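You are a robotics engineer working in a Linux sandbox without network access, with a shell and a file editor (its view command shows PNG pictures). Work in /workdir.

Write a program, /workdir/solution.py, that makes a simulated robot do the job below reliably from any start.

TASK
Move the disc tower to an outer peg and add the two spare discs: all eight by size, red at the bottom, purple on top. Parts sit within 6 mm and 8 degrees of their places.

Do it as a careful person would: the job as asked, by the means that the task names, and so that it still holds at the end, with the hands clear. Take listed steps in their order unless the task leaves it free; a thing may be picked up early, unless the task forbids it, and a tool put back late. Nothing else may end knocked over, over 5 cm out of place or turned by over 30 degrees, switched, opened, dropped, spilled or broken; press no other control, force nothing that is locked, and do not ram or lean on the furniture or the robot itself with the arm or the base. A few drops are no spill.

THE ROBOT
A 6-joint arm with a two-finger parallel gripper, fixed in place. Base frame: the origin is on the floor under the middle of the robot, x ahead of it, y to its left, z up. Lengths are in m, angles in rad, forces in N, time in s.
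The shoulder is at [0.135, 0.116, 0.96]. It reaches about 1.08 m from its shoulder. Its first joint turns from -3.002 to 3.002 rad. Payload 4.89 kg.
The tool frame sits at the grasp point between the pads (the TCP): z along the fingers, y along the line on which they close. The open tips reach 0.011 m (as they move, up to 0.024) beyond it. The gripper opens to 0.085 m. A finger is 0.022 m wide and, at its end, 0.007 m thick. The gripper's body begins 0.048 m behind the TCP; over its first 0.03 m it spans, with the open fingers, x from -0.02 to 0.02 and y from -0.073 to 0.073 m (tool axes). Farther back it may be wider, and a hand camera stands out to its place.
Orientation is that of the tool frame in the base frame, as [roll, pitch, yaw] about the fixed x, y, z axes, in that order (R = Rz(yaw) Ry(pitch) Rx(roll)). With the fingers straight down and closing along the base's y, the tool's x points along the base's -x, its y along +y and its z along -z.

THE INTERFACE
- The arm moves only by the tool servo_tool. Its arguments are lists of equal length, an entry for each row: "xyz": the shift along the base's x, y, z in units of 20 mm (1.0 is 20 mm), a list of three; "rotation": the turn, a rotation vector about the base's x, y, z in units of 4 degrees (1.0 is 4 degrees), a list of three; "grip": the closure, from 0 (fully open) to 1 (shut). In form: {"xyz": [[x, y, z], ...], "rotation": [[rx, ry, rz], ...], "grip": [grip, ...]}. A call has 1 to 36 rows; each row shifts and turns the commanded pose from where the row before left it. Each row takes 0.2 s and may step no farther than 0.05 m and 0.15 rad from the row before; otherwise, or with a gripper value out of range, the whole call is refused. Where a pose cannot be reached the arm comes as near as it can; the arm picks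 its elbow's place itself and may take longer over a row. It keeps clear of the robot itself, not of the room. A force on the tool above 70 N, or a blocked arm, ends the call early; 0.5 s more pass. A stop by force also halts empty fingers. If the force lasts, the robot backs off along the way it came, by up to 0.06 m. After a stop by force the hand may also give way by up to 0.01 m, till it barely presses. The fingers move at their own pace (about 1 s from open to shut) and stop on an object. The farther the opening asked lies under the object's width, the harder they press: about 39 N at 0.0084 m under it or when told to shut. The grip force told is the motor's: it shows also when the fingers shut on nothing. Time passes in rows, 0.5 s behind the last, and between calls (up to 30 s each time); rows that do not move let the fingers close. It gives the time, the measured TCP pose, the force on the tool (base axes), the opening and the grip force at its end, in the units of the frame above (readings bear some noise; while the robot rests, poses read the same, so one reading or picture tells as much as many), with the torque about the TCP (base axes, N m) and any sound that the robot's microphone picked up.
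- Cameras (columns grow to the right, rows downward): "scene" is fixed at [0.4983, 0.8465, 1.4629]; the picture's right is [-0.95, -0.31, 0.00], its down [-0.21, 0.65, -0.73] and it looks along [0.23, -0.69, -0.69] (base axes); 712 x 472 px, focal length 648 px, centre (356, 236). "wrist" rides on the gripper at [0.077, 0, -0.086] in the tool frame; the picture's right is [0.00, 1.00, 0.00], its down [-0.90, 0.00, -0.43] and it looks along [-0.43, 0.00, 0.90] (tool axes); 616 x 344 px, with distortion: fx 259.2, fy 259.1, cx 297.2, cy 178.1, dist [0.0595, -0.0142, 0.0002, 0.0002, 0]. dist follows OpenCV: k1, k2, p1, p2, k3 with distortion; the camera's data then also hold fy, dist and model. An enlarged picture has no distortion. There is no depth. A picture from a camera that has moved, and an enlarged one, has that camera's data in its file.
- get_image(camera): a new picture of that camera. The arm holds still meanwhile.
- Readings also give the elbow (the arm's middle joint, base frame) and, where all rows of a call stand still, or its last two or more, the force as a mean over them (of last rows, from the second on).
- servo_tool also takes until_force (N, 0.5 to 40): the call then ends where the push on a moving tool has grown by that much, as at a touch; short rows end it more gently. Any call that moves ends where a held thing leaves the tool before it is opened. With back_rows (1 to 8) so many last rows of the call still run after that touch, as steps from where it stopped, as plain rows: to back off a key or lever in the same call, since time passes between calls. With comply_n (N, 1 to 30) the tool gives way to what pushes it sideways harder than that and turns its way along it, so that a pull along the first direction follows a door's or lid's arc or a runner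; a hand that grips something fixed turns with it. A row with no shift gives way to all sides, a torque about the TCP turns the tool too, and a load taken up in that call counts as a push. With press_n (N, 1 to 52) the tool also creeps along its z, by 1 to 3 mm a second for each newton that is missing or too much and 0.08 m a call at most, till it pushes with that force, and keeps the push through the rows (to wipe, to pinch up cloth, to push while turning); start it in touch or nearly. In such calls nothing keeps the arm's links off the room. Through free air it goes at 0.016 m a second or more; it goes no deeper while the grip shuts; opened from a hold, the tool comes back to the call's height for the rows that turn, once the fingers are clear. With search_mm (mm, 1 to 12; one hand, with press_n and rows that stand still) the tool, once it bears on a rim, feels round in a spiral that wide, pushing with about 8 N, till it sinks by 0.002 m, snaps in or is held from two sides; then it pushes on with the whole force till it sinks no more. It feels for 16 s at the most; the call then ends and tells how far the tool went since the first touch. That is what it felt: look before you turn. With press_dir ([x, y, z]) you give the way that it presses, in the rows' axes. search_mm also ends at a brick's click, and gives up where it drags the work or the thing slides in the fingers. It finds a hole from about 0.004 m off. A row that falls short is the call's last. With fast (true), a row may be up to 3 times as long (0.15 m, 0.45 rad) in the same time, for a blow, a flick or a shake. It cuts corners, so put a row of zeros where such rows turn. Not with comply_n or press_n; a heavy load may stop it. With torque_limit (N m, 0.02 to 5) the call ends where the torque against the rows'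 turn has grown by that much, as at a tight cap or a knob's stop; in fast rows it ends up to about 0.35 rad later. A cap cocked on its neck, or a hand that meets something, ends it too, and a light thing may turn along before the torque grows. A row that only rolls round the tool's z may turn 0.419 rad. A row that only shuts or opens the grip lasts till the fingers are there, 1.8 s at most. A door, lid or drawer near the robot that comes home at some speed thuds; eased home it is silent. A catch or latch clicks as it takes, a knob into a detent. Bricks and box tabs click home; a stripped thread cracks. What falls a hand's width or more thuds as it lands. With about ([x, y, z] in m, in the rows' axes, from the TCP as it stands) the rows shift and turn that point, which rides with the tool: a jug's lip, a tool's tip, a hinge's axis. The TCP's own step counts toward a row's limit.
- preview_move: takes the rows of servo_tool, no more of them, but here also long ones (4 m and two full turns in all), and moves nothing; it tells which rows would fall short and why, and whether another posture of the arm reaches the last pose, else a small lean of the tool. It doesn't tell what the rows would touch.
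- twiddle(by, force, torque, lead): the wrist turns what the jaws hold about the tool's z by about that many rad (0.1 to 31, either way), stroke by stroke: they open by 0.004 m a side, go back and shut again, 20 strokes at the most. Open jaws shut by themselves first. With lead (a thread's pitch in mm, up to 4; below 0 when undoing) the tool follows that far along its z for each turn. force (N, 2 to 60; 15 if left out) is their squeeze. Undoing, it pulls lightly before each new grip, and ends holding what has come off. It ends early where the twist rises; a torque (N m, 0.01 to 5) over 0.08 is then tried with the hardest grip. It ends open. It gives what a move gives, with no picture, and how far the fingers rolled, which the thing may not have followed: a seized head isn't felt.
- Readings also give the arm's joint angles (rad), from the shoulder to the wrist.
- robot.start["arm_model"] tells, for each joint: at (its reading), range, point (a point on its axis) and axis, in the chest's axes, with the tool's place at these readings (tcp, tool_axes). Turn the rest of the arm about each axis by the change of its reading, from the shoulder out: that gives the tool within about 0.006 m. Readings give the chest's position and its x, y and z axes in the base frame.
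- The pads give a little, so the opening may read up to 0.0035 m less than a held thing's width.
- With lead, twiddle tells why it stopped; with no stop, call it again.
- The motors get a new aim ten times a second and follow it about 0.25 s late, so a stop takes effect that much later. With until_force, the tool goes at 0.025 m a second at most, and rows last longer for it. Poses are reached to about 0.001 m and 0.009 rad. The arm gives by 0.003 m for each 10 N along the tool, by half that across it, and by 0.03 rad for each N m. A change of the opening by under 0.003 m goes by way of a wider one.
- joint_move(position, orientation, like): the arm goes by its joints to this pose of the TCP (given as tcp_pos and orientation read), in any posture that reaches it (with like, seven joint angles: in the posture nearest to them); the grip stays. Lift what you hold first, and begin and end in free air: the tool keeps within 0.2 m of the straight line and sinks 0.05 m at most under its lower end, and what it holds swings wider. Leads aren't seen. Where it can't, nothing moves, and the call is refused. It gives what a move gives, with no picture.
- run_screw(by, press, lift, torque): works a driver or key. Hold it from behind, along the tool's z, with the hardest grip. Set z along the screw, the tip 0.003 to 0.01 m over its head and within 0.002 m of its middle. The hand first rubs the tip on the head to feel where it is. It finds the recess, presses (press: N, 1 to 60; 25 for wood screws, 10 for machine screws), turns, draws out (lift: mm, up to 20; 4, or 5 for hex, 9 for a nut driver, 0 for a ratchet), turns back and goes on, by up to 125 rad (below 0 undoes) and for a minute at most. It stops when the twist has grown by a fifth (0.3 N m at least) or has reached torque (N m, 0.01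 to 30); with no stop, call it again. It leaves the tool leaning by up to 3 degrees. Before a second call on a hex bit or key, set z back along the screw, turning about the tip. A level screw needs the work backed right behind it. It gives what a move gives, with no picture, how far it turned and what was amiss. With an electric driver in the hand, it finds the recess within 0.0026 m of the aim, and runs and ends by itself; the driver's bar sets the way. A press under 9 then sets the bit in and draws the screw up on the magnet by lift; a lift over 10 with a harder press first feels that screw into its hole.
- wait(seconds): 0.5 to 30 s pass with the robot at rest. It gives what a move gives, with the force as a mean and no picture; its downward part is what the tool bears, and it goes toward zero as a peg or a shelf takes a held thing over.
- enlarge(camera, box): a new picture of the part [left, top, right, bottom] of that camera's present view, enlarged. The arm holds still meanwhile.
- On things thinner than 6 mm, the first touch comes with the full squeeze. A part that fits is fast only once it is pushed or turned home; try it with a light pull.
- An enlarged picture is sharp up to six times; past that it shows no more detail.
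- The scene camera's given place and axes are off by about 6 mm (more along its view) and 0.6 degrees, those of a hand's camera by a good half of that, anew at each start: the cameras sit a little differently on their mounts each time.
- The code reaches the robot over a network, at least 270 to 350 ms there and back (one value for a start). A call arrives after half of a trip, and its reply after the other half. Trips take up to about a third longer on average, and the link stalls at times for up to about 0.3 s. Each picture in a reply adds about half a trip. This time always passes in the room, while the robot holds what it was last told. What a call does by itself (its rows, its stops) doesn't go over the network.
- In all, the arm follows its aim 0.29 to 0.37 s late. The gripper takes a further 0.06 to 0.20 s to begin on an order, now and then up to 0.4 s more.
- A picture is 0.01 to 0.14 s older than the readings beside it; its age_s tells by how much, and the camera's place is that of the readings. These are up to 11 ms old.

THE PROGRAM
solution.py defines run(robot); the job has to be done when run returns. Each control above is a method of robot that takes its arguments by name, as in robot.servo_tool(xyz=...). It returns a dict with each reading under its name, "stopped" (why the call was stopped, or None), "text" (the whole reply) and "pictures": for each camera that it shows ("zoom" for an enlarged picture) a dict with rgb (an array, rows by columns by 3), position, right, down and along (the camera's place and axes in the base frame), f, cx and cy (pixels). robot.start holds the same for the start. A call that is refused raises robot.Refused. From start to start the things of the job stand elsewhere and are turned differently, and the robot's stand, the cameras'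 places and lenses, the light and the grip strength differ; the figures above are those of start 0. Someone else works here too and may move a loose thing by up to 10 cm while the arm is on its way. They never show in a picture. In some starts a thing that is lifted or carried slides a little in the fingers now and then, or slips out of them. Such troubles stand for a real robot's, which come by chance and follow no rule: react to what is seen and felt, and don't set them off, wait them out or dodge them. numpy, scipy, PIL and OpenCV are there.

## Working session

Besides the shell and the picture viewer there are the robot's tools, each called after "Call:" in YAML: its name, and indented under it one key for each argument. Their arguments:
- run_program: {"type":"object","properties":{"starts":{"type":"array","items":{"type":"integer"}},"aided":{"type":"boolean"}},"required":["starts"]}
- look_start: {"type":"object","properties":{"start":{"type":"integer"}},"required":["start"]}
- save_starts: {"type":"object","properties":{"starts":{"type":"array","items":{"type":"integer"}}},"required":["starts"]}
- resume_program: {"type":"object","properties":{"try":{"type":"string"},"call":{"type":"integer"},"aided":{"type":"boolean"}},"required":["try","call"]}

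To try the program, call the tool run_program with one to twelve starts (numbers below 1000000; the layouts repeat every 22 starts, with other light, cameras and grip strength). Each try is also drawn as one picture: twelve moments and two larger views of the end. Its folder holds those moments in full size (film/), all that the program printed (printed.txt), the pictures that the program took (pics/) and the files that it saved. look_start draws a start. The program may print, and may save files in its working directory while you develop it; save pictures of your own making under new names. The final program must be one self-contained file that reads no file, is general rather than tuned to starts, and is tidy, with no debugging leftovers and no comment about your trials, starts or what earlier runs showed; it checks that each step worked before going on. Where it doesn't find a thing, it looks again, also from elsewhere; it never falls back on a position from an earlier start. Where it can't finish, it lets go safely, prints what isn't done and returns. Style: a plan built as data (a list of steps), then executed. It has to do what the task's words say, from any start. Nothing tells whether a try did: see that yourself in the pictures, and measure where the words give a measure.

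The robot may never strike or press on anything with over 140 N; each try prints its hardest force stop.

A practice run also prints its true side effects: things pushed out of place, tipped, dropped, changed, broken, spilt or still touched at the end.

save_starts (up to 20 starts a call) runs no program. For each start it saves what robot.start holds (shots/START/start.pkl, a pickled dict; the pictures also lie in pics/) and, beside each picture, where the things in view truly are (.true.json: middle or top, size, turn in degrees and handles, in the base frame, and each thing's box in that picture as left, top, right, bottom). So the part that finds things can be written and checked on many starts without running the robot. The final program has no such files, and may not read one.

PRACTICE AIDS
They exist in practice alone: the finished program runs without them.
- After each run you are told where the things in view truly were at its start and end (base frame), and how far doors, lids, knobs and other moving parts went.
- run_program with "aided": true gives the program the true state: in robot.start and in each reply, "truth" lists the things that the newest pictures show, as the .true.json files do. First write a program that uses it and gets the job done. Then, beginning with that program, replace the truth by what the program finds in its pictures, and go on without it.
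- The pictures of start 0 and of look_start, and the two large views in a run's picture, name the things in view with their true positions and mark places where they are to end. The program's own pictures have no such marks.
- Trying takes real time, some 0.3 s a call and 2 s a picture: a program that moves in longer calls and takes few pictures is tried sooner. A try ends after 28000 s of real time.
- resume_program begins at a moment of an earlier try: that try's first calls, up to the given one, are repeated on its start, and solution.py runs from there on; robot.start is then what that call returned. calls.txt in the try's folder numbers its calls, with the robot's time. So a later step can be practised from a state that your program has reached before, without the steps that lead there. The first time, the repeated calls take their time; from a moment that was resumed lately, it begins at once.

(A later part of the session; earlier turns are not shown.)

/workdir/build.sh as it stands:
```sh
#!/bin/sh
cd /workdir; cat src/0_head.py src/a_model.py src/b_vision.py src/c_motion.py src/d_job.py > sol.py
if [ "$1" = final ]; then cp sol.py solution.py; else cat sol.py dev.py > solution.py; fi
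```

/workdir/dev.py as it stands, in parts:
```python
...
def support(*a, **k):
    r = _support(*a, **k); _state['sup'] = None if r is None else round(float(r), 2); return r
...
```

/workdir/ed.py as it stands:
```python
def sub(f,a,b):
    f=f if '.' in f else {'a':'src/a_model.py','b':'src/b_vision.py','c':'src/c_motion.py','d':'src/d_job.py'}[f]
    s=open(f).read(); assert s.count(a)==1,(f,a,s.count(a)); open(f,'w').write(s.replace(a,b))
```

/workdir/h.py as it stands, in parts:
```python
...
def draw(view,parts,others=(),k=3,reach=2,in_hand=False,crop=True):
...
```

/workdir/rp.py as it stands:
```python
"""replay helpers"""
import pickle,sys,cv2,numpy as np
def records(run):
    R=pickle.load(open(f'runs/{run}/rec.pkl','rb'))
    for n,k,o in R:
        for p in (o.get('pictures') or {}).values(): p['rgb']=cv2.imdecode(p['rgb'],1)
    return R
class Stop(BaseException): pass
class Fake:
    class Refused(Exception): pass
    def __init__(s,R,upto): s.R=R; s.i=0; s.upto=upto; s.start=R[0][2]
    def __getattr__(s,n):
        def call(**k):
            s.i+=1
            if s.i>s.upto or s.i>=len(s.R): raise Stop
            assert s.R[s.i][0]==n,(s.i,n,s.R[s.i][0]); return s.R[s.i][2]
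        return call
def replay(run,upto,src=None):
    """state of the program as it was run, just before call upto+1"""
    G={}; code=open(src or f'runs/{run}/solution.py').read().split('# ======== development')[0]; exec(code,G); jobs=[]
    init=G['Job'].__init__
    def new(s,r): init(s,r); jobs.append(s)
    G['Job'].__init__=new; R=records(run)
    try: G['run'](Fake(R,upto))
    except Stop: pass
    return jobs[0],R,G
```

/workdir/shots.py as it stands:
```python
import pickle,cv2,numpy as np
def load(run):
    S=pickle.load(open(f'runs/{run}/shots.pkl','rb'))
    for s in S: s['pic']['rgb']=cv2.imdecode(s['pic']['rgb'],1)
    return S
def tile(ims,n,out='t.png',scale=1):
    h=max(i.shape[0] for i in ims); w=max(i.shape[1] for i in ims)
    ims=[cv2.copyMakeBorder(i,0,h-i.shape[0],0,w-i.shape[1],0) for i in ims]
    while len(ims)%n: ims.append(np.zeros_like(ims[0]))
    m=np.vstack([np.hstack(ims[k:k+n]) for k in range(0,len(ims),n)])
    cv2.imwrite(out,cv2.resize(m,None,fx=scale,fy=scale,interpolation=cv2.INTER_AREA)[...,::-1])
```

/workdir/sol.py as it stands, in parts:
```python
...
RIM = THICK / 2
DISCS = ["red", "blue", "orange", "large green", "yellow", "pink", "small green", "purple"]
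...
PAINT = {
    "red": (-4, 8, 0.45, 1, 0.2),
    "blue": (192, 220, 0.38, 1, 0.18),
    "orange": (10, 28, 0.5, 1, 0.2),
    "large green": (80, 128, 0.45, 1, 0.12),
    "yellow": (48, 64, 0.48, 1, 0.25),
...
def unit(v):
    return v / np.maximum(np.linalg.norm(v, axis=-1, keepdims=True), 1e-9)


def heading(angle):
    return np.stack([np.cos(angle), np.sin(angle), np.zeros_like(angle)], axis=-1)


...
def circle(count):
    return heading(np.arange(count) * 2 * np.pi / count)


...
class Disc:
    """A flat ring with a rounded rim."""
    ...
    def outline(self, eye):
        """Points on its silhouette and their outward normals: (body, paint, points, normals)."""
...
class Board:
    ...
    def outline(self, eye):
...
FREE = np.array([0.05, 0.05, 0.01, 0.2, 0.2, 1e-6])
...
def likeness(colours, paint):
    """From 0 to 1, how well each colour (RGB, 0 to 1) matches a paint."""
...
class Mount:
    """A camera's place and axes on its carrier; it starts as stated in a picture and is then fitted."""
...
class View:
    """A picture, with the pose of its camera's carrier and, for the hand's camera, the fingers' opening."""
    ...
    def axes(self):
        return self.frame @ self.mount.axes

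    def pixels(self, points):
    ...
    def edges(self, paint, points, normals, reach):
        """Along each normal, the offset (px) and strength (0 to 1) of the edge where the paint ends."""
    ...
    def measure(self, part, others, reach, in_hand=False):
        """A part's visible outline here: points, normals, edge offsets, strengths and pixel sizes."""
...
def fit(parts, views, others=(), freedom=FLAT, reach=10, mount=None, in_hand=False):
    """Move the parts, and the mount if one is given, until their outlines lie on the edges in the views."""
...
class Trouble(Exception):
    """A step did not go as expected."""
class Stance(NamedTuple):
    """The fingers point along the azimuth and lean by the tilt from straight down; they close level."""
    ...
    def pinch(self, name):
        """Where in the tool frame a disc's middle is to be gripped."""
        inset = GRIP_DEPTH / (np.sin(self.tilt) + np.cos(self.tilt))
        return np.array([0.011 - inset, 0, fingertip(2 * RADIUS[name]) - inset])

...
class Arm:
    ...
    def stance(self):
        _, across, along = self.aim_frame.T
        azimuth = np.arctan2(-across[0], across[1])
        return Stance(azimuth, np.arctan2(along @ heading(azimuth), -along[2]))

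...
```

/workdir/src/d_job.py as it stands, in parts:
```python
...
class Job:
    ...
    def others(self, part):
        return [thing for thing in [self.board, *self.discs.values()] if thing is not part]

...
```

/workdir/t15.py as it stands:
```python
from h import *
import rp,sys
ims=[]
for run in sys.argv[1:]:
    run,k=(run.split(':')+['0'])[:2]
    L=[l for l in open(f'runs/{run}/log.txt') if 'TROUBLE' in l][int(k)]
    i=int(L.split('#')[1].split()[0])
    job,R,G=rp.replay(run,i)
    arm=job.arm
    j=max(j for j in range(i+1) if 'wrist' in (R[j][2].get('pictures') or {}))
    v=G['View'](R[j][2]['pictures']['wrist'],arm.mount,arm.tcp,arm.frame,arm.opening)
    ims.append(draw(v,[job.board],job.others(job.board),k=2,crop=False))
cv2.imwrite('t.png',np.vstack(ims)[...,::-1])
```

View /workdir/t.png

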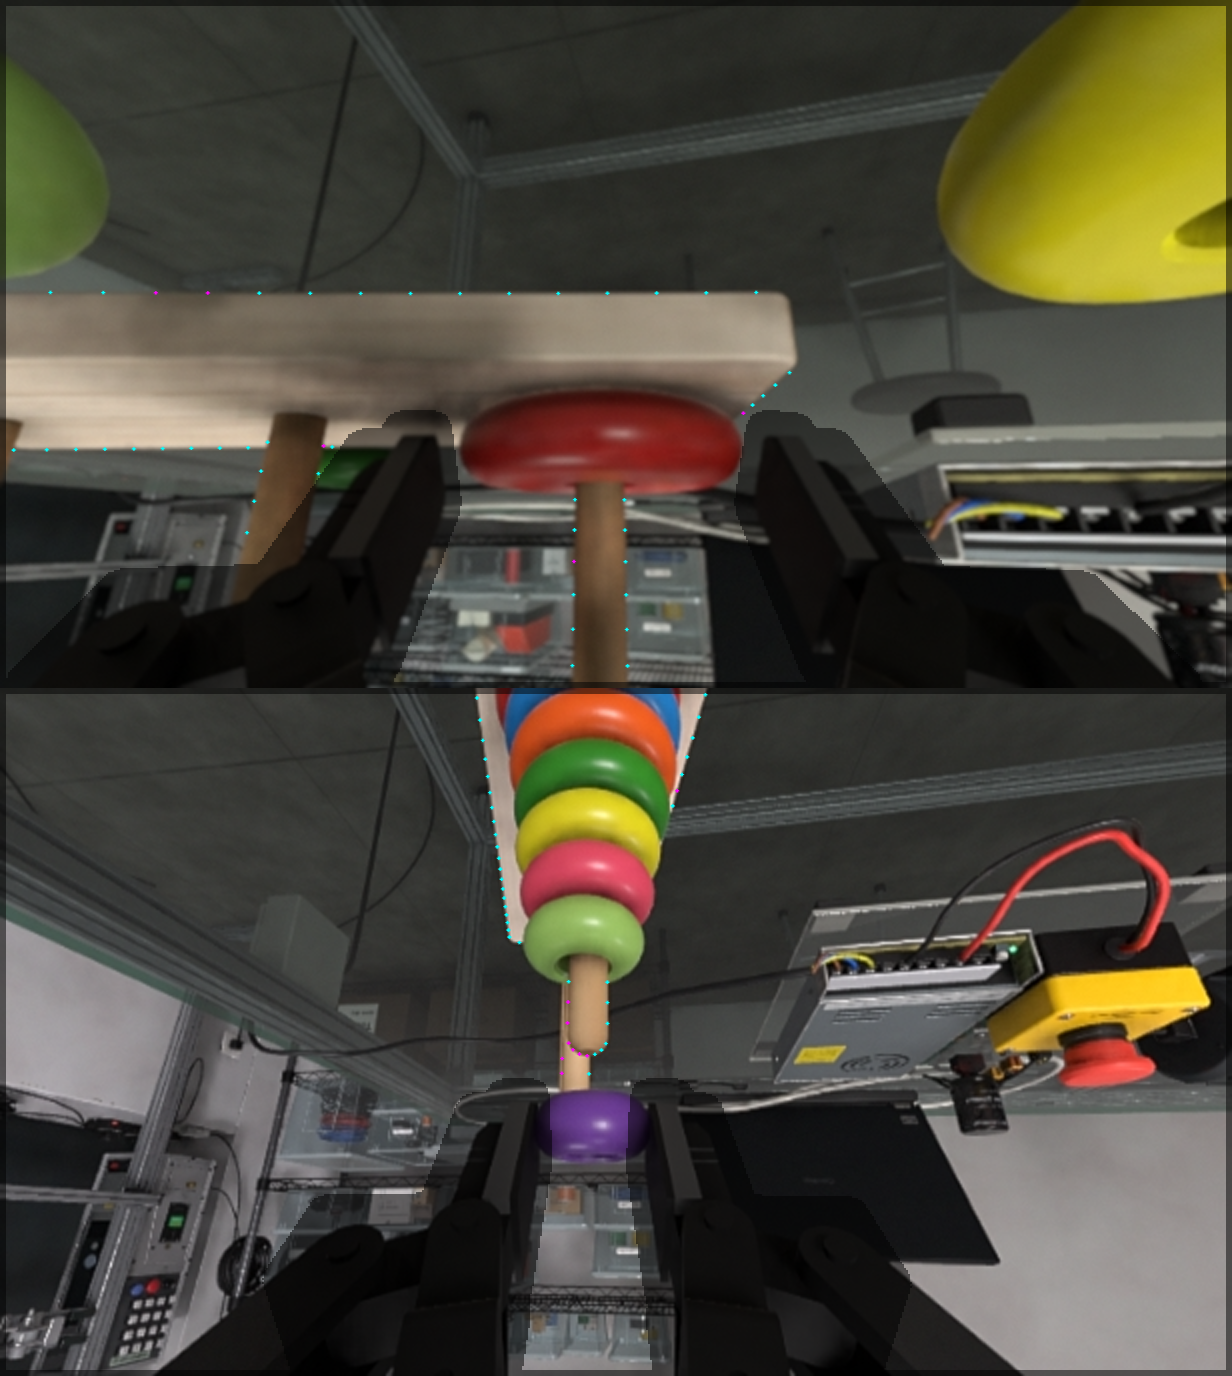

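```bash
cd /workdir; for r in 011_start3 011_start5 013_start0 013_start13; do echo $r; grep " held " runs/$r/log.txt | head -10 | cut -c8-140; done; cat > t16.py <<'E'
from h import *
import rp,sys
ims=[]
for a in sys.argv[1:]:
    run,i=a.split(':'); i=int(i)
    job,R,G=rp.replay(run,i)
    arm=job.arm
    v=G['View'](R[i][2]['pictures']['zoom'],arm.mount,arm.tcp,arm.frame,arm.opening)
    T={t['name']:t for t in R[i][2]['truth']}
    d=job.discs[job.held]; v.clear[:]=1
    t=G['Disc'](d.name,T[d.name+' disc']['centre'])
    im=draw(v,[d],k=1,reach=4,crop=False,in_hand=True)
    for u in v.pixels(t.outline(v.eye)[0][2]): cv2.circle(im,(int(u[0]),int(u[1])),1,(255,255,0),-1)
    ims.append(cv2.resize(im,(700,int(700*im.shape[0]/im.shape[1]))))
    print(d.name,T[d.name+' disc'])
cv2.imwrite('t.png',np.vstack(ims)[...,::-1])
E
python t16.py 013_start13:273 013_start13:301
```

```text
011_start3
held red True off [-0.1, -0.2, -0.6] lean 0.2 sup 0.83  err [-0.8, -0.9, 0.7] truetilt 0 # 111
held blue True off [-0.2, -0.2, -0.3] lean 0.5 sup 0.91  err [-1.0, -0.8, 0.2] truetilt 0 # 132
held orange True off [0.0, -0.2, -0.6] lean 0.4 sup 0.91  err [-1.5, 0.1, 0.1] truetilt 0 # 151
held large green True off [-1.2, 0.9, -0.3] lean 0.6 sup 0.64  err [-1.3, 0.7, -0.3] truetilt 1 # 171
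held yellow True off [0.4, -0.5, -0.3] lean 0.8 sup 0.9  err [-1.1, 0.2, -0.5] truetilt 1 # 191
held pink True off [-0.2, 0.0, -0.4] lean 0.6 sup 0.76  err [-0.8, 0.2, 0.0] truetilt 0 # 211
held small green True off [0.7, 0.1, -0.4] lean 1.0 sup 0.87  err [0.2, 0.1, -0.3] truetilt 1 # 230
held purple True off [-2.3, -2.8, 0.3] lean 0.9 sup 0.81  err [-2.0, -2.3, 0.4] truetilt 0 # 253
011_start5
held red True off [-0.5, -0.4, -1.2] lean 0.2 sup 0.95  err [-0.0, -1.0, -0.1] truetilt 0 # 109
held blue True off [-0.0, 0.0, -1.1] lean 0.5 sup 0.88  err [-0.2, -0.8, -0.5] truetilt 0 # 128
held orange True off [-0.5, -0.4, -0.5] lean 3.6 sup 0.9  err [-1.3, -0.8, -0.2] truetilt 4 # 147
held large green True off [0.6, 0.5, -0.6] lean 0.0 sup 0.83  err [-0.9, -1.0, -0.6] truetilt 0 # 167
held yellow True off [0.6, 0.7, -0.4] lean 4.5 sup 0.92  err [-0.8, -1.1, -0.4] truetilt 4 # 185
held pink True off [0.7, 0.8, -0.7] lean 0.4 sup 0.89  err [-0.8, -0.4, -0.2] truetilt 0 # 203
held small green True off [1.0, 1.1, -0.5] lean 0.7 sup 0.9  err [-0.3, -0.2, -0.2] truetilt 1 # 222
held purple True off [-0.9, -1.0, -0.4] lean 1.2 sup 0.86  err [-2.7, -2.7, -0.2] truetilt 1 # 240
013_start0
held red True off [-0.8, -0.4, -0.7] lean 0.3 sup 0.94  err [-0.4, 0.1, -0.5] truetilt 0 # 111
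held blue True off [0.8, 0.2, -0.9] lean 0.5 sup 0.87  err [-1.1, -0.8, -0.1] truetilt 0 # 140
held orange True off [-1.3, -1.0, -0.5] lean 0.3 sup 0.94  err [-1.6, -1.3, -0.3] truetilt 0 # 160
held large green True off [-0.1, -0.3, -1.3] lean 1.3 sup 0.72  err [-0.7, -1.3, -0.1] truetilt 1 # 179
held yellow True off [2.4, 1.1, -2.7] lean 9.5 sup 0.87  err [-1.2, -0.8, -0.7] truetilt 9 # 197
held pink True off [0.7, 0.2, -0.5] lean 0.9 sup 0.86  err [-0.8, -1.3, -0.6] truetilt 1 # 215
held small green True off [0.5, 0.1, -0.6] lean 0.4 sup 0.86  err [0.2, -0.2, -0.6] truetilt 0 # 233
held purple True off [-1.5, -1.3, -0.6] lean 0.8 sup 0.75  err [-2.2, -2.3, -0.4] truetilt 1 # 251
013_start13
held red True off [0.8, -2.4, 0.3] lean 1.8 sup 0.85  err [0.3, -1.3, 0.1] truetilt 2 # 114
held blue True off [1.3, -3.6, -0.8] lean 0.6 sup 0.81  err [-0.1, -1.5, -0.3] truetilt 1 # 133
held orange True off [0.2, -1.3, -0.4] lean 0.3 sup 0.86  err [0.3, -1.5, 0.1] truetilt 0 # 152
held large green True off [-3.9, 4.7, -2.9] lean 2.4 sup 0.46  err [-3.9, 4.2, -2.9] truetilt 0 # 172
held large green True off [-2.6, 2.5, -2.2] lean 2.7 sup 0.48  err [-3.0, 3.4, -2.0] truetilt 0 # 190
held large green True off [0.7, -1.6, -0.4] lean 3.9 sup 0.41  err [0.9, -0.9, 0.0] truetilt 5 # 197
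held yellow True off [-1.0, -0.4, -0.3] lean 0.4 sup 0.88  err [-1.0, -0.9, -0.3] truetilt 0 # 216
held pink True off [0.0, 0.8, -0.7] lean 8.2 sup 0.73  err [-1.1, -0.8, 0.3] truetilt 8 # 234
held small green True off [-0.6, 0.0, -0.1] lean 0.7 sup 0.87  err [-0.6, -0.0, -0.0] truetilt 1 # 254
held purple True off [-1.9, -1.0, 0.4] lean 1.2 sup 0.75  err [-4.1, -2.5, 0.8] truetilt 0 # 273
Looking again, as the board is not where it was expected.
purple {'name': 'purple disc', 'centre': [0.681, 0.465, 0.944], 'size': [0.03, 0.03, 0.015], 'yaw': -93.0, 'tilt': 0, 'foot_top_z': [0.936, 0.952]}
Looking again, as the board is not where it was expected.
Looking again, as the board is not where it was expected.
purple {'name': 'purple disc', 'centre': [0.68, 0.464, 0.943], 'size': [0.03, 0.03, 0.015], 'yaw': -97.0, 'tilt': 0, 'foot_top_z': [0.935, 0.951]}
```

View /workdir/t.png

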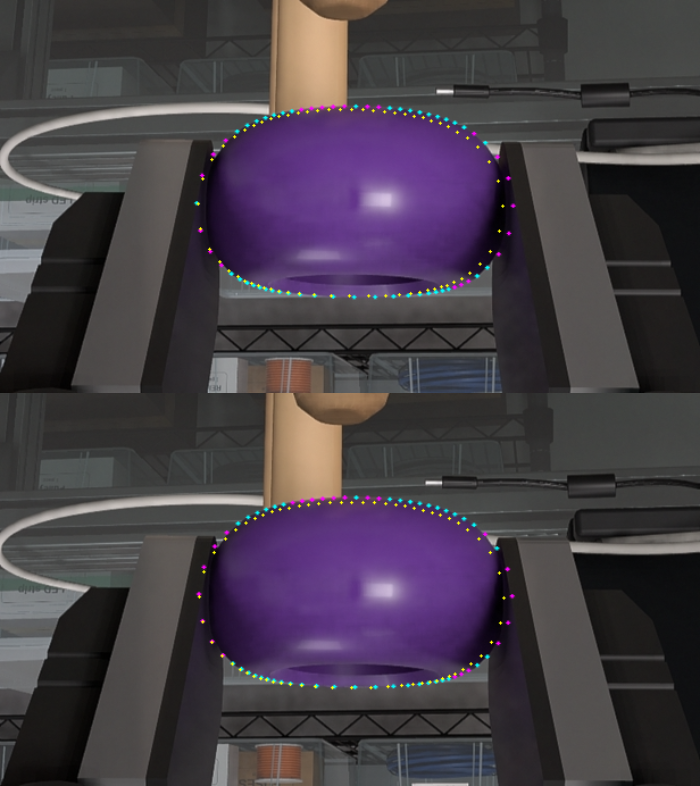

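```bash
cd /workdir; python t16.py 013_start13:172 013_start13:197 011_start3:171 >/dev/null
```

```text
(no output)
```

View /workdir/t.png

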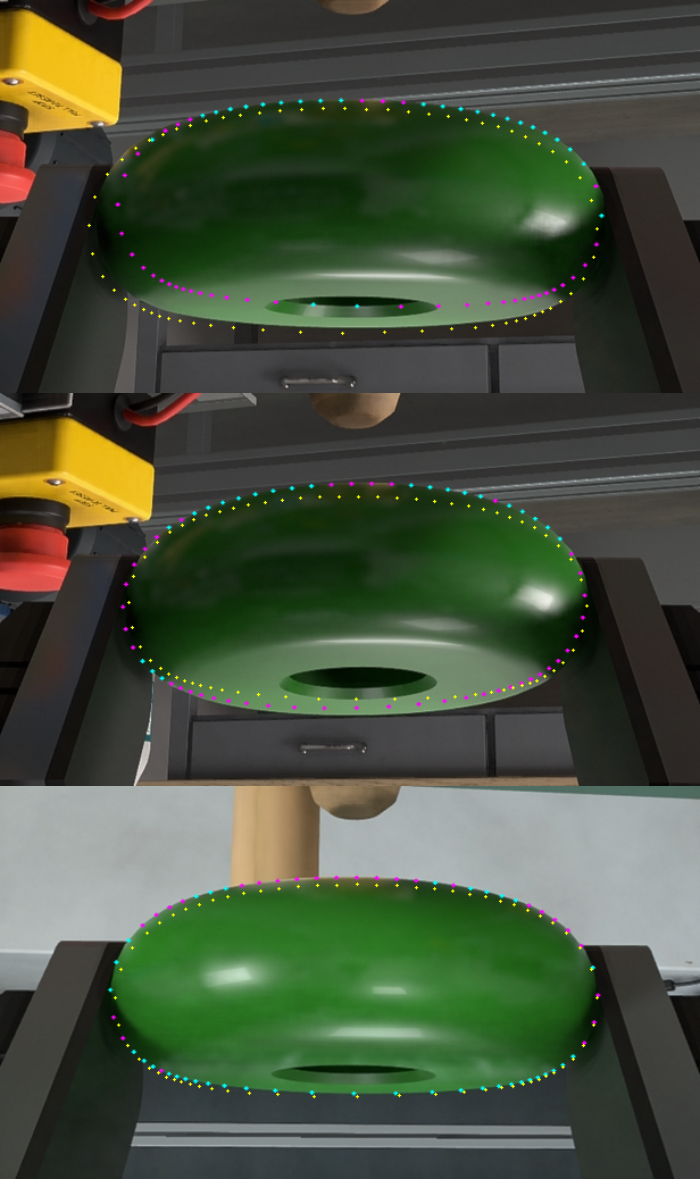

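```bash
cd /workdir; python - <<'E'
from ed import sub
sub('b','''def likeness(colours, paint):
    """From 0 to 1, how well each colour (RGB, 0 to 1) matches a paint."""
    hue_low, hue_high, pale, vivid, dark = PAINT[paint]
''','''def likeness(colours, paint, sheen=False):
    """From 0 to 1, how well each colour (RGB, 0 to 1) matches a paint; with sheen, also a much paler one."""
    hue_low, hue_high, pale, vivid, dark = PAINT[paint]
    pale = min(pale, 0.2) if sheen else pale
''')
sub('b','def edges(self, paint, points, normals, reach):','def edges(self, paint, points, normals, reach, sheen):')
sub('b','np.maximum(likeness(colours, paint), 0.5','np.maximum(likeness(colours, paint, sheen), 0.5')
sub('b','normals[seen], reach)]))','normals[seen], reach, in_hand)]))')
sub('a','''        axis, core = self.axes[:, 2], self.radius - RIM
''','''        axis, bulge = self.axes[:, 2], BULGE[self.name]
''')
sub('a','''            points = self.centre + core * unit(normals - np.outer(normals @ axis, axis)) + RIM * normals
''','''            upward = np.outer(normals @ axis, axis)
            outward = normals - upward
            rim = bulge ** 2 * outward + RIM ** 2 * upward
            rim /= np.linalg.norm(bulge * outward + RIM * upward, axis=1, keepdims=True)
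            points = self.centre + (self.radius - bulge) * unit(outward) + rim
''')
sub('a','''# Hue range''','''BULGE = {name: RIM for name in DISCS}
# Hue range''')
E
./build.sh; cat > held.py <<'E'
# gather the in-hand pictures of runs into one file
import rp,sys,pickle,os,numpy as np,io,contextlib
out=pickle.load(open('held.pkl','rb')) if os.path.exists('held.pkl') else {}
for run in sys.argv[1:]:
    L=[l for l in open(f'runs/{run}/log.txt') if ' held ' in l and '#' in l and 'move' not in l]
    R=rp.records(run)
    with contextlib.redirect_stdout(io.StringIO()): job,_,G=rp.replay(run,next(i for i,r in enumerate(R) if i>11 and r[0]=='servo_tool' and not np.any(r[1]['xyz'])))
    for l in L[:11]:
        i=int(l.split('#')[1]); name=l.split('held ')[1].split(' True')[0].split(' False')[0]
        T={t['name']:t for t in R[i][2].get('truth',[])}
        if name+' disc' in T: out[run,i]=dict(name=name,wide=R[i-1][2]['pictures']['wrist'],zoom=R[i][2]['pictures']['zoom'],read={k:R[i-2][2][k] for k in('tcp_pos','orientation','width')},mount=(job.arm.mount.place,job.arm.mount.axes),truth=T[name+' disc'])
pickle.dump(out,open('held.pkl','wb')); print(len(out))
E
python held.py 011_start3 011_start5 013_start0 013_start13
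cat > t17.py <<'E'
from h import *
H=pickle.load(open('held.pkl','rb'))
def views(h):
    m=Mount.__new__(Mount); m.place,m.axes=h['mount']; p=np.array(h['read']['tcp_pos']); R=Rotation.from_euler('xyz',h['read']['orientation']).as_matrix()
    return [View(h[k],m,p,R,h['read']['width']) for k in('wide','zoom')],p,R
def one(h,free=FREE):
    (v,z),p,R=views(h); n=h['name']
    az=np.arctan2(-R[0,1],R[1,1]); st=Stance(az,np.arctan2(R[:,2]@heading(az),-R[2,2]))
    d=Disc(n,p+R@st.pinch(n)); fit([d],[v],freedom=free,reach=16,in_hand=True); s=z.picture['f']/v.picture['f']
    fit([d],[z],freedom=free,reach=3*s,in_hand=True)
    _,_,o,w,px=z.measure(d,[],4,True); g=(w>.5)
    e=(d.centre-h['truth']['centre'])*1e3
    return d,z,e@heading(az),e@heading(az+np.pi/2),e[2],np.median(np.abs(o*px)[g])*1e6,support(d,z,slack=.7*s,in_hand=True)
if __name__=='__main__':
  for n in DISCS:
    print(n)
    for a in (4,5,6,7,7.7,9):
        BULGE[n]=a/1e3; r=np.array([one(h)[2:] for h in H.values() if h['name']==n])
        print('  ',a,'depth',r[:,0].round(1),'z',r[:,2].mean().round(1),'resid um',r[:,3].mean().round(),'sup',r[:,4].min().round(2))
E
python t17.py
```

```text
35
red
   4 depth [5.8 5.3 6.3 6.2] z -0.9 resid um 39.0 sup 0.73
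   5 depth [3.4 3.2 4.2 4. ] z -0.6 resid um 40.0 sup 0.75
   6 depth [1.5 1.1 2.2 1.6] z -0.3 resid um 46.0 sup 0.76
   7 depth [-0.7  0.   0.3 -0.7] z -0.0 resid um 38.0 sup 0.84
   7.7 depth [-1.2 -0.7 -0.3 -1.3] z 0.1 resid um 28.0 sup 0.83
   9 depth [-2.7 -2.5 -2.3 -3.4] z 0.3 resid um 36.0 sup 0.76
blue
   4 depth [6.5 7.  6.4 6.6] z -1.4 resid um 51.0 sup 0.75
   5 depth [3.9 4.2 4.1 4. ] z -1.0 resid um 49.0 sup 0.76
   6 depth [1.7 2.2 1.6 1.9] z -0.6 resid um 44.0 sup 0.76
   7 depth [-0.7  0.1 -0.2 -0.5] z -0.3 resid um 38.0 sup 0.81
   7.7 depth [-1.3 -0.8 -1.1 -1.3] z -0.2 resid um 27.0 sup 0.81
   9 depth [-3.7 -2.9 -2.7 -3.4] z 0.2 resid um 47.0 sup 0.75
orange
   4 depth [6.9 7.2 6.1 3.9] z -1.1 resid um 42.0 sup 0.57
   5 depth [4.2 4.6 3.6 2.3] z -0.9 resid um 39.0 sup 0.62
   6 depth [1.7 2.3 1.2 0.6] z -0.5 resid um 35.0 sup 0.67
   7 depth [-0.5 -0.2 -0.9 -0.7] z -0.2 resid um 28.0 sup 0.7
   7.7 depth [-1.3 -1.5 -1.7 -1.5] z -0.1 resid um 20.0 sup 0.7
   9 depth [-3.5 -4.2 -3.  -3.5] z 0.3 resid um 41.0 sup 0.68
large green
   4 depth [7.2 7.8 7.8 7.4 7.5 6.5] z -1.5 resid um 39.0 sup 0.71
   5 depth [4.4 4.6 4.7 4.8 4.9 3.9] z -1.1 resid um 33.0 sup 0.73
   6 depth [1.9 2.1 2.4 2.  2.1 1.4] z -0.7 resid um 28.0 sup 0.76
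   7 depth [-0.5 -0.2  0.  -0.7 -0.4 -1. ] z -0.3 resid um 27.0 sup 0.76
   7.7 depth [-1.5 -1.4 -1.1 -2.  -1.6 -2. ] z -0.1 resid um 23.0 sup 0.77
   9 depth [-3.9 -4.1 -3.4 -4.7 -4.1 -3.9] z 0.3 resid um 34.0 sup 0.73
yellow
   4 depth [8.2 8.5 8.5 8.2] z -2.0 resid um 38.0 sup 0.75
   5 depth [5.3 5.4 5.4 5.4] z -1.5 resid um 33.0 sup 0.77
   6 depth [2.5 2.7 2.6 2.4] z -1.1 resid um 31.0 sup 0.75
   7 depth [ 0.2 -0.  -0.2 -0.2] z -0.7 resid um 28.0 sup 0.78
   7.7 depth [-1.1 -1.4 -1.3 -1.4] z -0.4 resid um 27.0 sup 0.75
   9 depth [-3.7 -4.5 -4.2 -3.9] z 0.0 resid um 39.0 sup 0.69
pink
   4 depth [ 9.4  9.7  9.1 10.1] z -1.9 resid um 35.0 sup 0.71
   5 depth [6.2 6.6 5.9 6.3] z -1.3 resid um 30.0 sup 0.7
   6 depth [3.2 3.5 2.9 3.4] z -0.8 resid um 27.0 sup 0.72
   7 depth [0.6 0.7 0.3 0.1] z -0.4 resid um 25.0 sup 0.75
   7.7 depth [-0.9 -0.9 -1.1 -1.4] z -0.1 resid um 20.0 sup 0.73
   9 depth [-3.8 -3.8 -3.9 -4.6] z 0.4 resid um 29.0 sup 0.69
small green
   4 depth [11.  11.3 11.6 11.4] z -2.2 resid um 42.0 sup 0.81
   5 depth [7.4 7.7 7.6 7.6] z -1.6 resid um 42.0 sup 0.81
   6 depth [4.4 4.3 4.7 4.1] z -1.0 resid um 41.0 sup 0.85
   7 depth [1.7 1.2 2.  1.2] z -0.6 resid um 25.0 sup 0.81
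   7.7 depth [ 0.2 -0.5  0.2 -0.6] z -0.3 resid um 25.0 sup 0.74
   9 depth [-2.8 -3.5 -1.9 -4.1] z 0.2 resid um 46.0 sup 0.77
purple
   4 depth [8.5 8.3 8.6 7.7 7.9] z -1.8 resid um 40.0 sup 0.84
   5 depth [4.9 4.4 4.7 3.7 4. ] z -1.2 resid um 32.0 sup 0.8
   6 depth [1.8 1.1 1.5 0.3 0.5] z -0.6 resid um 27.0 sup 0.77
   7 depth [-1.1 -1.9 -1.3 -2.6 -2.6] z -0.1 resid um 35.0 sup 0.76
   7.7 depth [-3.2 -4.1 -3.1 -4.9 -4.5] z 0.3 resid um 39.0 sup 0.75
   9 depth [-7.1 -8.3 -7.4 -8.8 -8.9] z 1.0 resid um 43.0 sup 0.71
```

```bash
cd /workdir; python - <<'E'
from ed import sub
sub('a','''BULGE = {name: RIM for name in DISCS}
''','')
sub('a','self.axes[:, 2], BULGE[self.name]','self.axes[:, 2], min(0.0072, 0.43 * self.radius)')
sub('d','self.others(board), slack=1.5)','self.others(board), slack=1.5, least=0.08)')
E
./build.sh; grep " board [0-9]" runs/013_start13/log.txt | head -30 | cut -c8-80 | paste - -; python - <<'E'
from t17 import *
for n in DISCS:
    r=np.array([one(h)[2:] for h in H.values() if h['name']==n]); print(n,'depth',r[:,0].round(1),'side',r[:,1].round(1),'sup',r[:,4].min().round(2))
E
```

```text
board 1.4 sup 0.99  err [0.2, -1.3] truetilt 0 # 14	board 0.5 sup 0.96  err [0.2, -1.1] truetilt 0 # 16
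board 0.4 sup 0.98  err [-0.0, -1.2] truetilt 0 # 29	board 0.4 sup 0.92  err [0.2, -1.0] truetilt 0 # 31
board 0.4 sup 0.97  err [-0.0, -1.2] truetilt 0 # 43	board 0.2 sup 0.86  err [0.1, -1.3] truetilt 0 # 45
board 0.4 sup 0.99  err [0.2, -0.6] truetilt 0 # 58	board 0.4 sup 0.84  err [-0.2, -0.6] truetilt 0 # 60
board 0.7 sup 0.97  err [-0.2, -1.2] truetilt 0 # 73	board 0.3 sup 0.87  err [-0.3, -1.0] truetilt 0 # 75
board 0.3 sup 0.97  err [-0.0, -1.0] truetilt 0 # 88	board 0.4 sup 0.79  err [0.4, -1.1] truetilt 0 # 90
board 0.3 sup 0.94  err [0.1, -1.1] truetilt 0 # 114	board 2.7 sup 0.82  err [0.0, -0.4] truetilt 0 # 121
board 1.7 sup 0.95  err [0.6, -1.2] truetilt 0 # 133	board 1.4 sup 0.83  err [0.3, -0.3] truetilt 0 # 140
board 1.1 sup 0.98  err [0.6, -1.1] truetilt 0 # 152	board 0.9 sup 0.88  err [0.3, -0.5] truetilt 0 # 160
board 0.6 sup 0.95  err [0.2, -0.9] truetilt 0 # 172	board 0.1 sup 0.96  err [0.1, -0.9] truetilt 0 # 190
board 0.5 sup 0.96  err [0.5, -0.8] truetilt 0 # 197	board 0.5 sup 0.88  err [0.1, -0.8] truetilt 0 # 203
board 0.6 sup 0.9  err [-0.4, -0.3] truetilt 0 # 216	board 0.7 sup 0.94  err [0.1, 0.1] truetilt 0 # 222
board 0.6 sup 0.91  err [-0.5, -0.2] truetilt 0 # 234	board 0.2 sup 0.96  err [-0.3, -0.1] truetilt 0 # 242
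board 0.2 sup 0.86  err [-0.5, -0.1] truetilt 0 # 254	board 0.5 sup 0.91  err [-0.2, -0.4] truetilt 0 # 261
board 0.9 sup 0.82  err [0.8, -0.2] truetilt 0 # 472	board 0.5 sup 0.82  err [-0.2, -0.7] truetilt 0 # 537
red depth [-0.8 -0.2  0.1 -0.9] side [-0.6 -0.7  0.3  0.4] sup 0.84
blue depth [-0.8 -0.2 -0.4 -0.8] side [-0.3 -0.5  0.2  0.9] sup 0.8
orange depth [-0.7 -0.6 -1.1 -1. ] side [-0.8  0.4  0.2  0.5] sup 0.71
large green depth [-0.8 -0.7 -0.4 -1.1 -0.8 -1.2] side [-0.3 -0.1 -0.3  0.7  0.4 -0. ] sup 0.75
yellow depth [-0.1 -0.6 -0.4 -0.6] side [-0.5 -0.1  0.3  0.1] sup 0.73
pink depth [ 0.2  0.2 -0.2 -0.3] side [-0.3  0.3 -0.3  0.4] sup 0.73
small green depth [1.1 0.9 1.4 0.7] side [0.  0.  0.1 0.4] sup 0.78
purple depth [ 0.7 -0.4  0.5 -0.8 -0.7] side [-0.   0.1 -0.2  0.4  1. ] sup 0.77
```

```bash
cd /workdir; python - <<'E'
from ed import sub
sub('d','''        self.bumps = []
''','''        self.mishaps = []  # where, and with which azimuth of the hand, something went wrong
''')
sub('d','''        bumped = sum(np.exp(-(np.linalg.norm(centre - place) / 0.04) ** 2 - ((stance.azimuth - azimuth) / 0.4) ** 2)
                     for place, azimuth in self.bumps)
''','''        failed = sum(np.exp(-np.sum(((tcp - place)[:2] / 0.04) ** 2) - ((stance.azimuth - azimuth) / 0.4) ** 2)
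                     for place, azimuth in self.mishaps)
''')
sub('d','0) + bumped)','0) + failed)')
sub('d','''        """Go down under guard; a touch on the way is a bump."""''','''        """Go down through what should be free air, stopping at any touch."""''')
sub('d','''            self.bumps.append((tcp, stance.azimuth))
            raise Trouble(f"the way down''','''            raise Trouble(f"the way down''')
sub('d','''            self.bumps.append((tcp, stance.azimuth))
''','')
sub('d','''    def free_hand(self):''','''    def note(self, trouble):
        print(f"Trouble: {trouble}.")
        self.mishaps.append((self.arm.aim, self.arm.stance().azimuth))

    def free_hand(self):''')
sub('d','''                print(f"Putting the disc down: {trouble}.")''','''                self.note(trouble)''')
sub('d','''            print(f"Looking again, as {trouble}.")''','''            job.note(trouble)''')
E
./build.sh
```

```text
(no output)
```

Call:
run_program:
  starts: [1,2,13,14]
  aided: true

```text
start 1: the program ran to its end; ended at 651 s after 262 calls; force stops 0; side effects: none; picture: runs/014_start1/film.png
truly, at the start (base frame, m): wooden peg board middle [0.649, 0.445, 0.852], turned -30.0 degrees; red disc middle [0.485, 0.558, 0.788], turned 138.0 degrees; blue disc middle [0.649, 0.444, 0.8], turned -28.0 degrees; orange disc middle [0.649, 0.445, 0.815], turned -11.0 degrees; large green disc middle [0.649, 0.444, 0.831], turned 6.0 degrees; yellow disc middle [0.65, 0.445, 0.846], turned 23.0 degrees; pink disc middle [0.648, 0.444, 0.861], turned 40.0 degrees; small green disc middle [0.649, 0.445, 0.876], turned 57.0 degrees; purple disc middle [0.535, 0.351, 0.788], turned 52.0 degrees
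truly, at the end (base frame, m): wooden peg board middle [0.65, 0.445, 0.852], turned -30.0 degrees; red disc middle [0.591, 0.478, 0.8], turned 74.0 degrees; blue disc middle [0.592, 0.479, 0.815], turned -120.0 degrees; orange disc middle [0.592, 0.478, 0.831], turned -89.0 degrees; large green disc middle [0.592, 0.479, 0.846], turned -57.0 degrees; yellow disc middle [0.592, 0.48, 0.861], turned -38.0 degrees; pink disc middle [0.591, 0.478, 0.876], turned -14.0 degrees; small green disc middle [0.591, 0.478, 0.892], turned 75.0 degrees; purple disc middle [0.591, 0.478, 0.907], turned -17.0 degrees; mains cord middle [0.88, 0.568, 0.783]; terminal cover middle [0.555, 0.721, 0.816], turned to -0.0 degrees (shut 0.0, open 85.0)
truly, parts that move: terminal cover turns from 0 (shut) to 85 (open) degrees: -0 at the start, -0 to -0 on the way, -0 at the end; red stop button slides from 0 (shut) to 4 (open) mm: 0 at the start, 0 to 0 on the way, 0 at the end
Done: all eight discs are on an outer peg, by size.

start 2: the program ran to its end; ended at 657 s after 264 calls; force stops 0; side effects: none; picture: runs/014_start2/film.png
truly, at the start (base frame, m): wooden peg board middle [0.726, 0.334, 0.852], turned -142.0 degrees; red disc middle [0.551, 0.391, 0.788], turned -73.0 degrees; blue disc middle [0.725, 0.334, 0.8], turned -140.0 degrees; orange disc middle [0.726, 0.334, 0.815], turned -123.0 degrees; large green disc middle [0.725, 0.334, 0.831], turned -106.0 degrees; yellow disc middle [0.726, 0.334, 0.846], turned -89.0 degrees; pink disc middle [0.726, 0.335, 0.861], turned -72.0 degrees; small green disc middle [0.726, 0.334, 0.876], turned -55.0 degrees; purple disc middle [0.748, 0.219, 0.788], turned -123.0 degrees
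truly, at the end (base frame, m): wooden peg board middle [0.725, 0.333, 0.852], turned -142.0 degrees; red disc middle [0.671, 0.291, 0.8], turned -57.0 degrees; blue disc middle [0.672, 0.291, 0.815], turned -33.0 degrees; orange disc middle [0.671, 0.291, 0.831], turned -15.0 degrees; large green disc middle [0.67, 0.29, 0.846], turned -5.0 degrees; yellow disc middle [0.671, 0.293, 0.861], turned -10.0 degrees; pink disc middle [0.672, 0.291, 0.876], turned 14.0 degrees; small green disc middle [0.67, 0.291, 0.892], turned 40.0 degrees; purple disc middle [0.671, 0.293, 0.907], turned -137.0 degrees; mains cord middle [0.915, 0.532, 0.783]
truly, parts that move: terminal cover turns from 0 (shut) to 85 (open) degrees: -0 at the start, -0 to -0 on the way, -0 at the end; red stop button slides from 0 (shut) to 4 (open) mm: 0 at the start, 0 to 0 on the way, 0 at the end
Done: all eight discs are on an outer peg, by size.

start 13: the program ran to its end; ended at 641 s after 267 calls; force stops 0; side effects: none; picture: runs/014_start13/film.png
truly, at the start (base frame, m): wooden peg board middle [0.738, 0.499, 0.852], turned -148.0 degrees; red disc middle [0.526, 0.507, 0.788], turned -135.0 degrees; blue disc middle [0.737, 0.499, 0.8], turned -145.0 degrees; orange disc middle [0.739, 0.498, 0.815], turned -128.0 degrees; large green disc middle [0.738, 0.499, 0.831], turned -111.0 degrees; yellow disc middle [0.738, 0.498, 0.846], turned -94.0 degrees; pink disc middle [0.738, 0.499, 0.861], turned -77.0 degrees; small green disc middle [0.738, 0.498, 0.876], turned -60.0 degrees; purple disc middle [0.859, 0.427, 0.788], turned -101.0 degrees
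truly, at the end (base frame, m): wooden peg board middle [0.738, 0.499, 0.852], turned -148.0 degrees; red disc middle [0.681, 0.462, 0.8], turned 31.0 degrees; blue disc middle [0.68, 0.463, 0.815], turned -150.0 degrees; orange disc middle [0.681, 0.464, 0.831], turned -134.0 degrees; large green disc middle [0.68, 0.461, 0.846], turned -107.0 degrees; yellow disc middle [0.682, 0.463, 0.861], turned -167.0 degrees; pink disc middle [0.681, 0.463, 0.876], turned -138.0 degrees; small green disc middle [0.682, 0.462, 0.892], turned -132.0 degrees; purple disc middle [0.68, 0.462, 0.907], turned -94.0 degrees; terminal cover middle [0.697, 0.721, 0.816], turned to -0.0 degrees (shut 0.0, open 85.0); mains cord middle [1.021, 0.567, 0.783]; power unit middle [0.713, 0.804, 0.818], turned -45.0 degrees; black capacitor middle [0.726, 0.879, 0.863], turned -45.0 degrees
truly, parts that move: terminal cover turns from 0 (shut) to 85 (open) degrees: -0 at the start, -0 to -0 on the way, -0 at the end; red stop button slides from 0 (shut) to 4 (open) mm: 0 at the start, 0 to 0 on the way, 0 at the end
Trouble: the purple disc is not in its place between the fingers.
Done: all eight discs are on an outer peg, by size.

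start 14: the program ran to its end; ended at 670 s after 261 calls; force stops 0; side effects: none; picture: runs/014_start14/film.png
truly, at the start (base frame, m): wooden peg board middle [0.79, 0.414, 0.852], turned 33.0 degrees; red disc middle [0.539, 0.486, 0.788], turned -95.0 degrees; blue disc middle [0.79, 0.414, 0.8], turned 35.0 degrees; orange disc middle [0.789, 0.414, 0.815], turned 52.0 degrees; large green disc middle [0.79, 0.414, 0.831], turned 69.0 degrees; yellow disc middle [0.79, 0.415, 0.846], turned 86.0 degrees; pink disc middle [0.79, 0.413, 0.861], turned 103.0 degrees; small green disc middle [0.79, 0.415, 0.876], turned 120.0 degrees; purple disc middle [0.87, 0.22, 0.788], turned 7.0 degrees
truly, at the end (base frame, m): wooden peg board middle [0.789, 0.413, 0.852], turned 34.0 degrees; red disc middle [0.733, 0.374, 0.8], turned -16.0 degrees; blue disc middle [0.734, 0.374, 0.815], turned -139.0 degrees; orange disc middle [0.733, 0.375, 0.831], turned -101.0 degrees; large green disc middle [0.732, 0.375, 0.846], turned -75.0 degrees; yellow disc middle [0.732, 0.375, 0.861], turned -56.0 degrees; pink disc middle [0.733, 0.375, 0.876], turned -40.0 degrees; small green disc middle [0.731, 0.374, 0.892], turned 37.0 degrees; purple disc middle [0.733, 0.376, 0.907], turned 20.0 degrees; terminal cover middle [0.697, 0.651, 0.816], turned to -0.0 degrees (shut 0.0, open 85.0); red stop button middle [0.641, 0.745, 0.869], slid to 0.0 (shut 0.0, open 0.004); power unit middle [0.713, 0.733, 0.818], turned -45.0 degrees; black capacitor middle [0.726, 0.809, 0.863], turned -45.0 degrees; small grey parts bag middle [0.623, 0.851, 0.785]; servo plug middle [0.62, 0.878, 0.821], turned 37.0 degrees
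truly, parts that move: terminal cover turns from 0 (shut) to 85 (open) degrees: -0 at the start, -0 to -0 on the way, -0 at the end; red stop button slides from 0 (shut) to 4 (open) mm: 0 at the start, 0 to 0 on the way, 0 at the end
Trouble: the purple disc is not in its place between the fingers.
Done: all eight discs are on an outer peg, by size.
```

```bash
cd /workdir; for r in 014_start13 014_start14; do grep -B12 "TROUBLE" runs/$r/log.txt | cut -c1-130; done; python t15.py 014_start13 014_start14 > /dev/null; python -c "
import cv2; a=cv2.imread('t.png'); cv2.imwrite('t.png',cv2.resize(a,None,fx=.7,fy=.7,interpolation=cv2.INTER_AREA))"
```

```text
 604.8 PICKED purple tilt 45 swing 0 w -0.6
 607.6    move True [-1.3, 1.0, -1.1] F [-0.2, 0.8, 0.1] w 0.0292 33.7 
 607.6 held purple True off [-1.2, -0.5, -0.0] lean 0.8 sup 0.82  err [-0.0, 0.1, 0.3] truetilt 1 # 249
 607.6 board 0.5 sup 0.84  err [-0.2, -0.2] truetilt 0 # 249
 610.0    move True [-0.8, 0.8, -1.3] F [-0.1, -1.5, 0.1] w 0.0292 34.0 
 611.2    settle [0.5, -0.1, -0.1]
 614.6    move True [1.4, -1.9, 0.1] F [-1.3, 0.0, 0.0] w 0.0292 33.5 
 615.7    move True [1.1, -1.5, 0.8] F [-0.5, 0.1, 0.1] w 0.0292 33.8 
 618.9    move False [0.2, -1.8, 6.2] F [-0.7, -0.1, 0.3] w 0.0292 33.6 stopped in row 11: the force on the tool changed by as muc
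 620.4 SET [0.3, -1.7, 0.3]
 620.4 board 16.5 sup 0.69  err [13.9, 9.4] truetilt 0 # 256
 620.4 share purple 1.0
 620.4 TROUBLE put_on_peg the purple disc is not in its place between the fingers # 256 sup 0.69
 602.9 PICKED purple tilt 45 swing 0 w -0.6
 605.7    move True [-0.3, -0.3, -0.3] F [0.5, -0.1, -0.8] w 0.0292 31.1 
 605.7 held purple True off [-0.1, 0.0, -0.4] lean 0.7 sup 0.78  err [0.7, 0.8, -0.3] truetilt 1 # 235
 605.7 board 2.5 sup 0.94  err [1.7, 1.4] truetilt 0 # 235
 608.2    move True [-0.4, -0.0, -0.1] F [0.6, 0.1, 0.3] w 0.0292 31.0 
 608.2    settle [-0.4, -0.0, -0.1]
 611.4    move True [0.5, -0.6, 0.3] F [-0.3, 0.9, 0.5] w 0.0292 31.1 
 612.7    move True [0.5, -0.5, 0.9] F [-0.4, 0.1, 0.2] w 0.0292 30.6 
 615.8    move False [0.2, -0.7, 5.8] F [-0.6, -0.5, 1.6] w 0.0292 30.9 stopped in row 12: the force on the tool changed by as muc
 617.5 SET [0.2, -0.6, -0.2]
 617.5 board 87.5 sup 0.71  err [74.8, 49.5] truetilt 0 # 241
 617.5 share purple 0.0
 617.5 TROUBLE put_on_peg the purple disc is not in its place between the fingers # 241 sup 0.71
```

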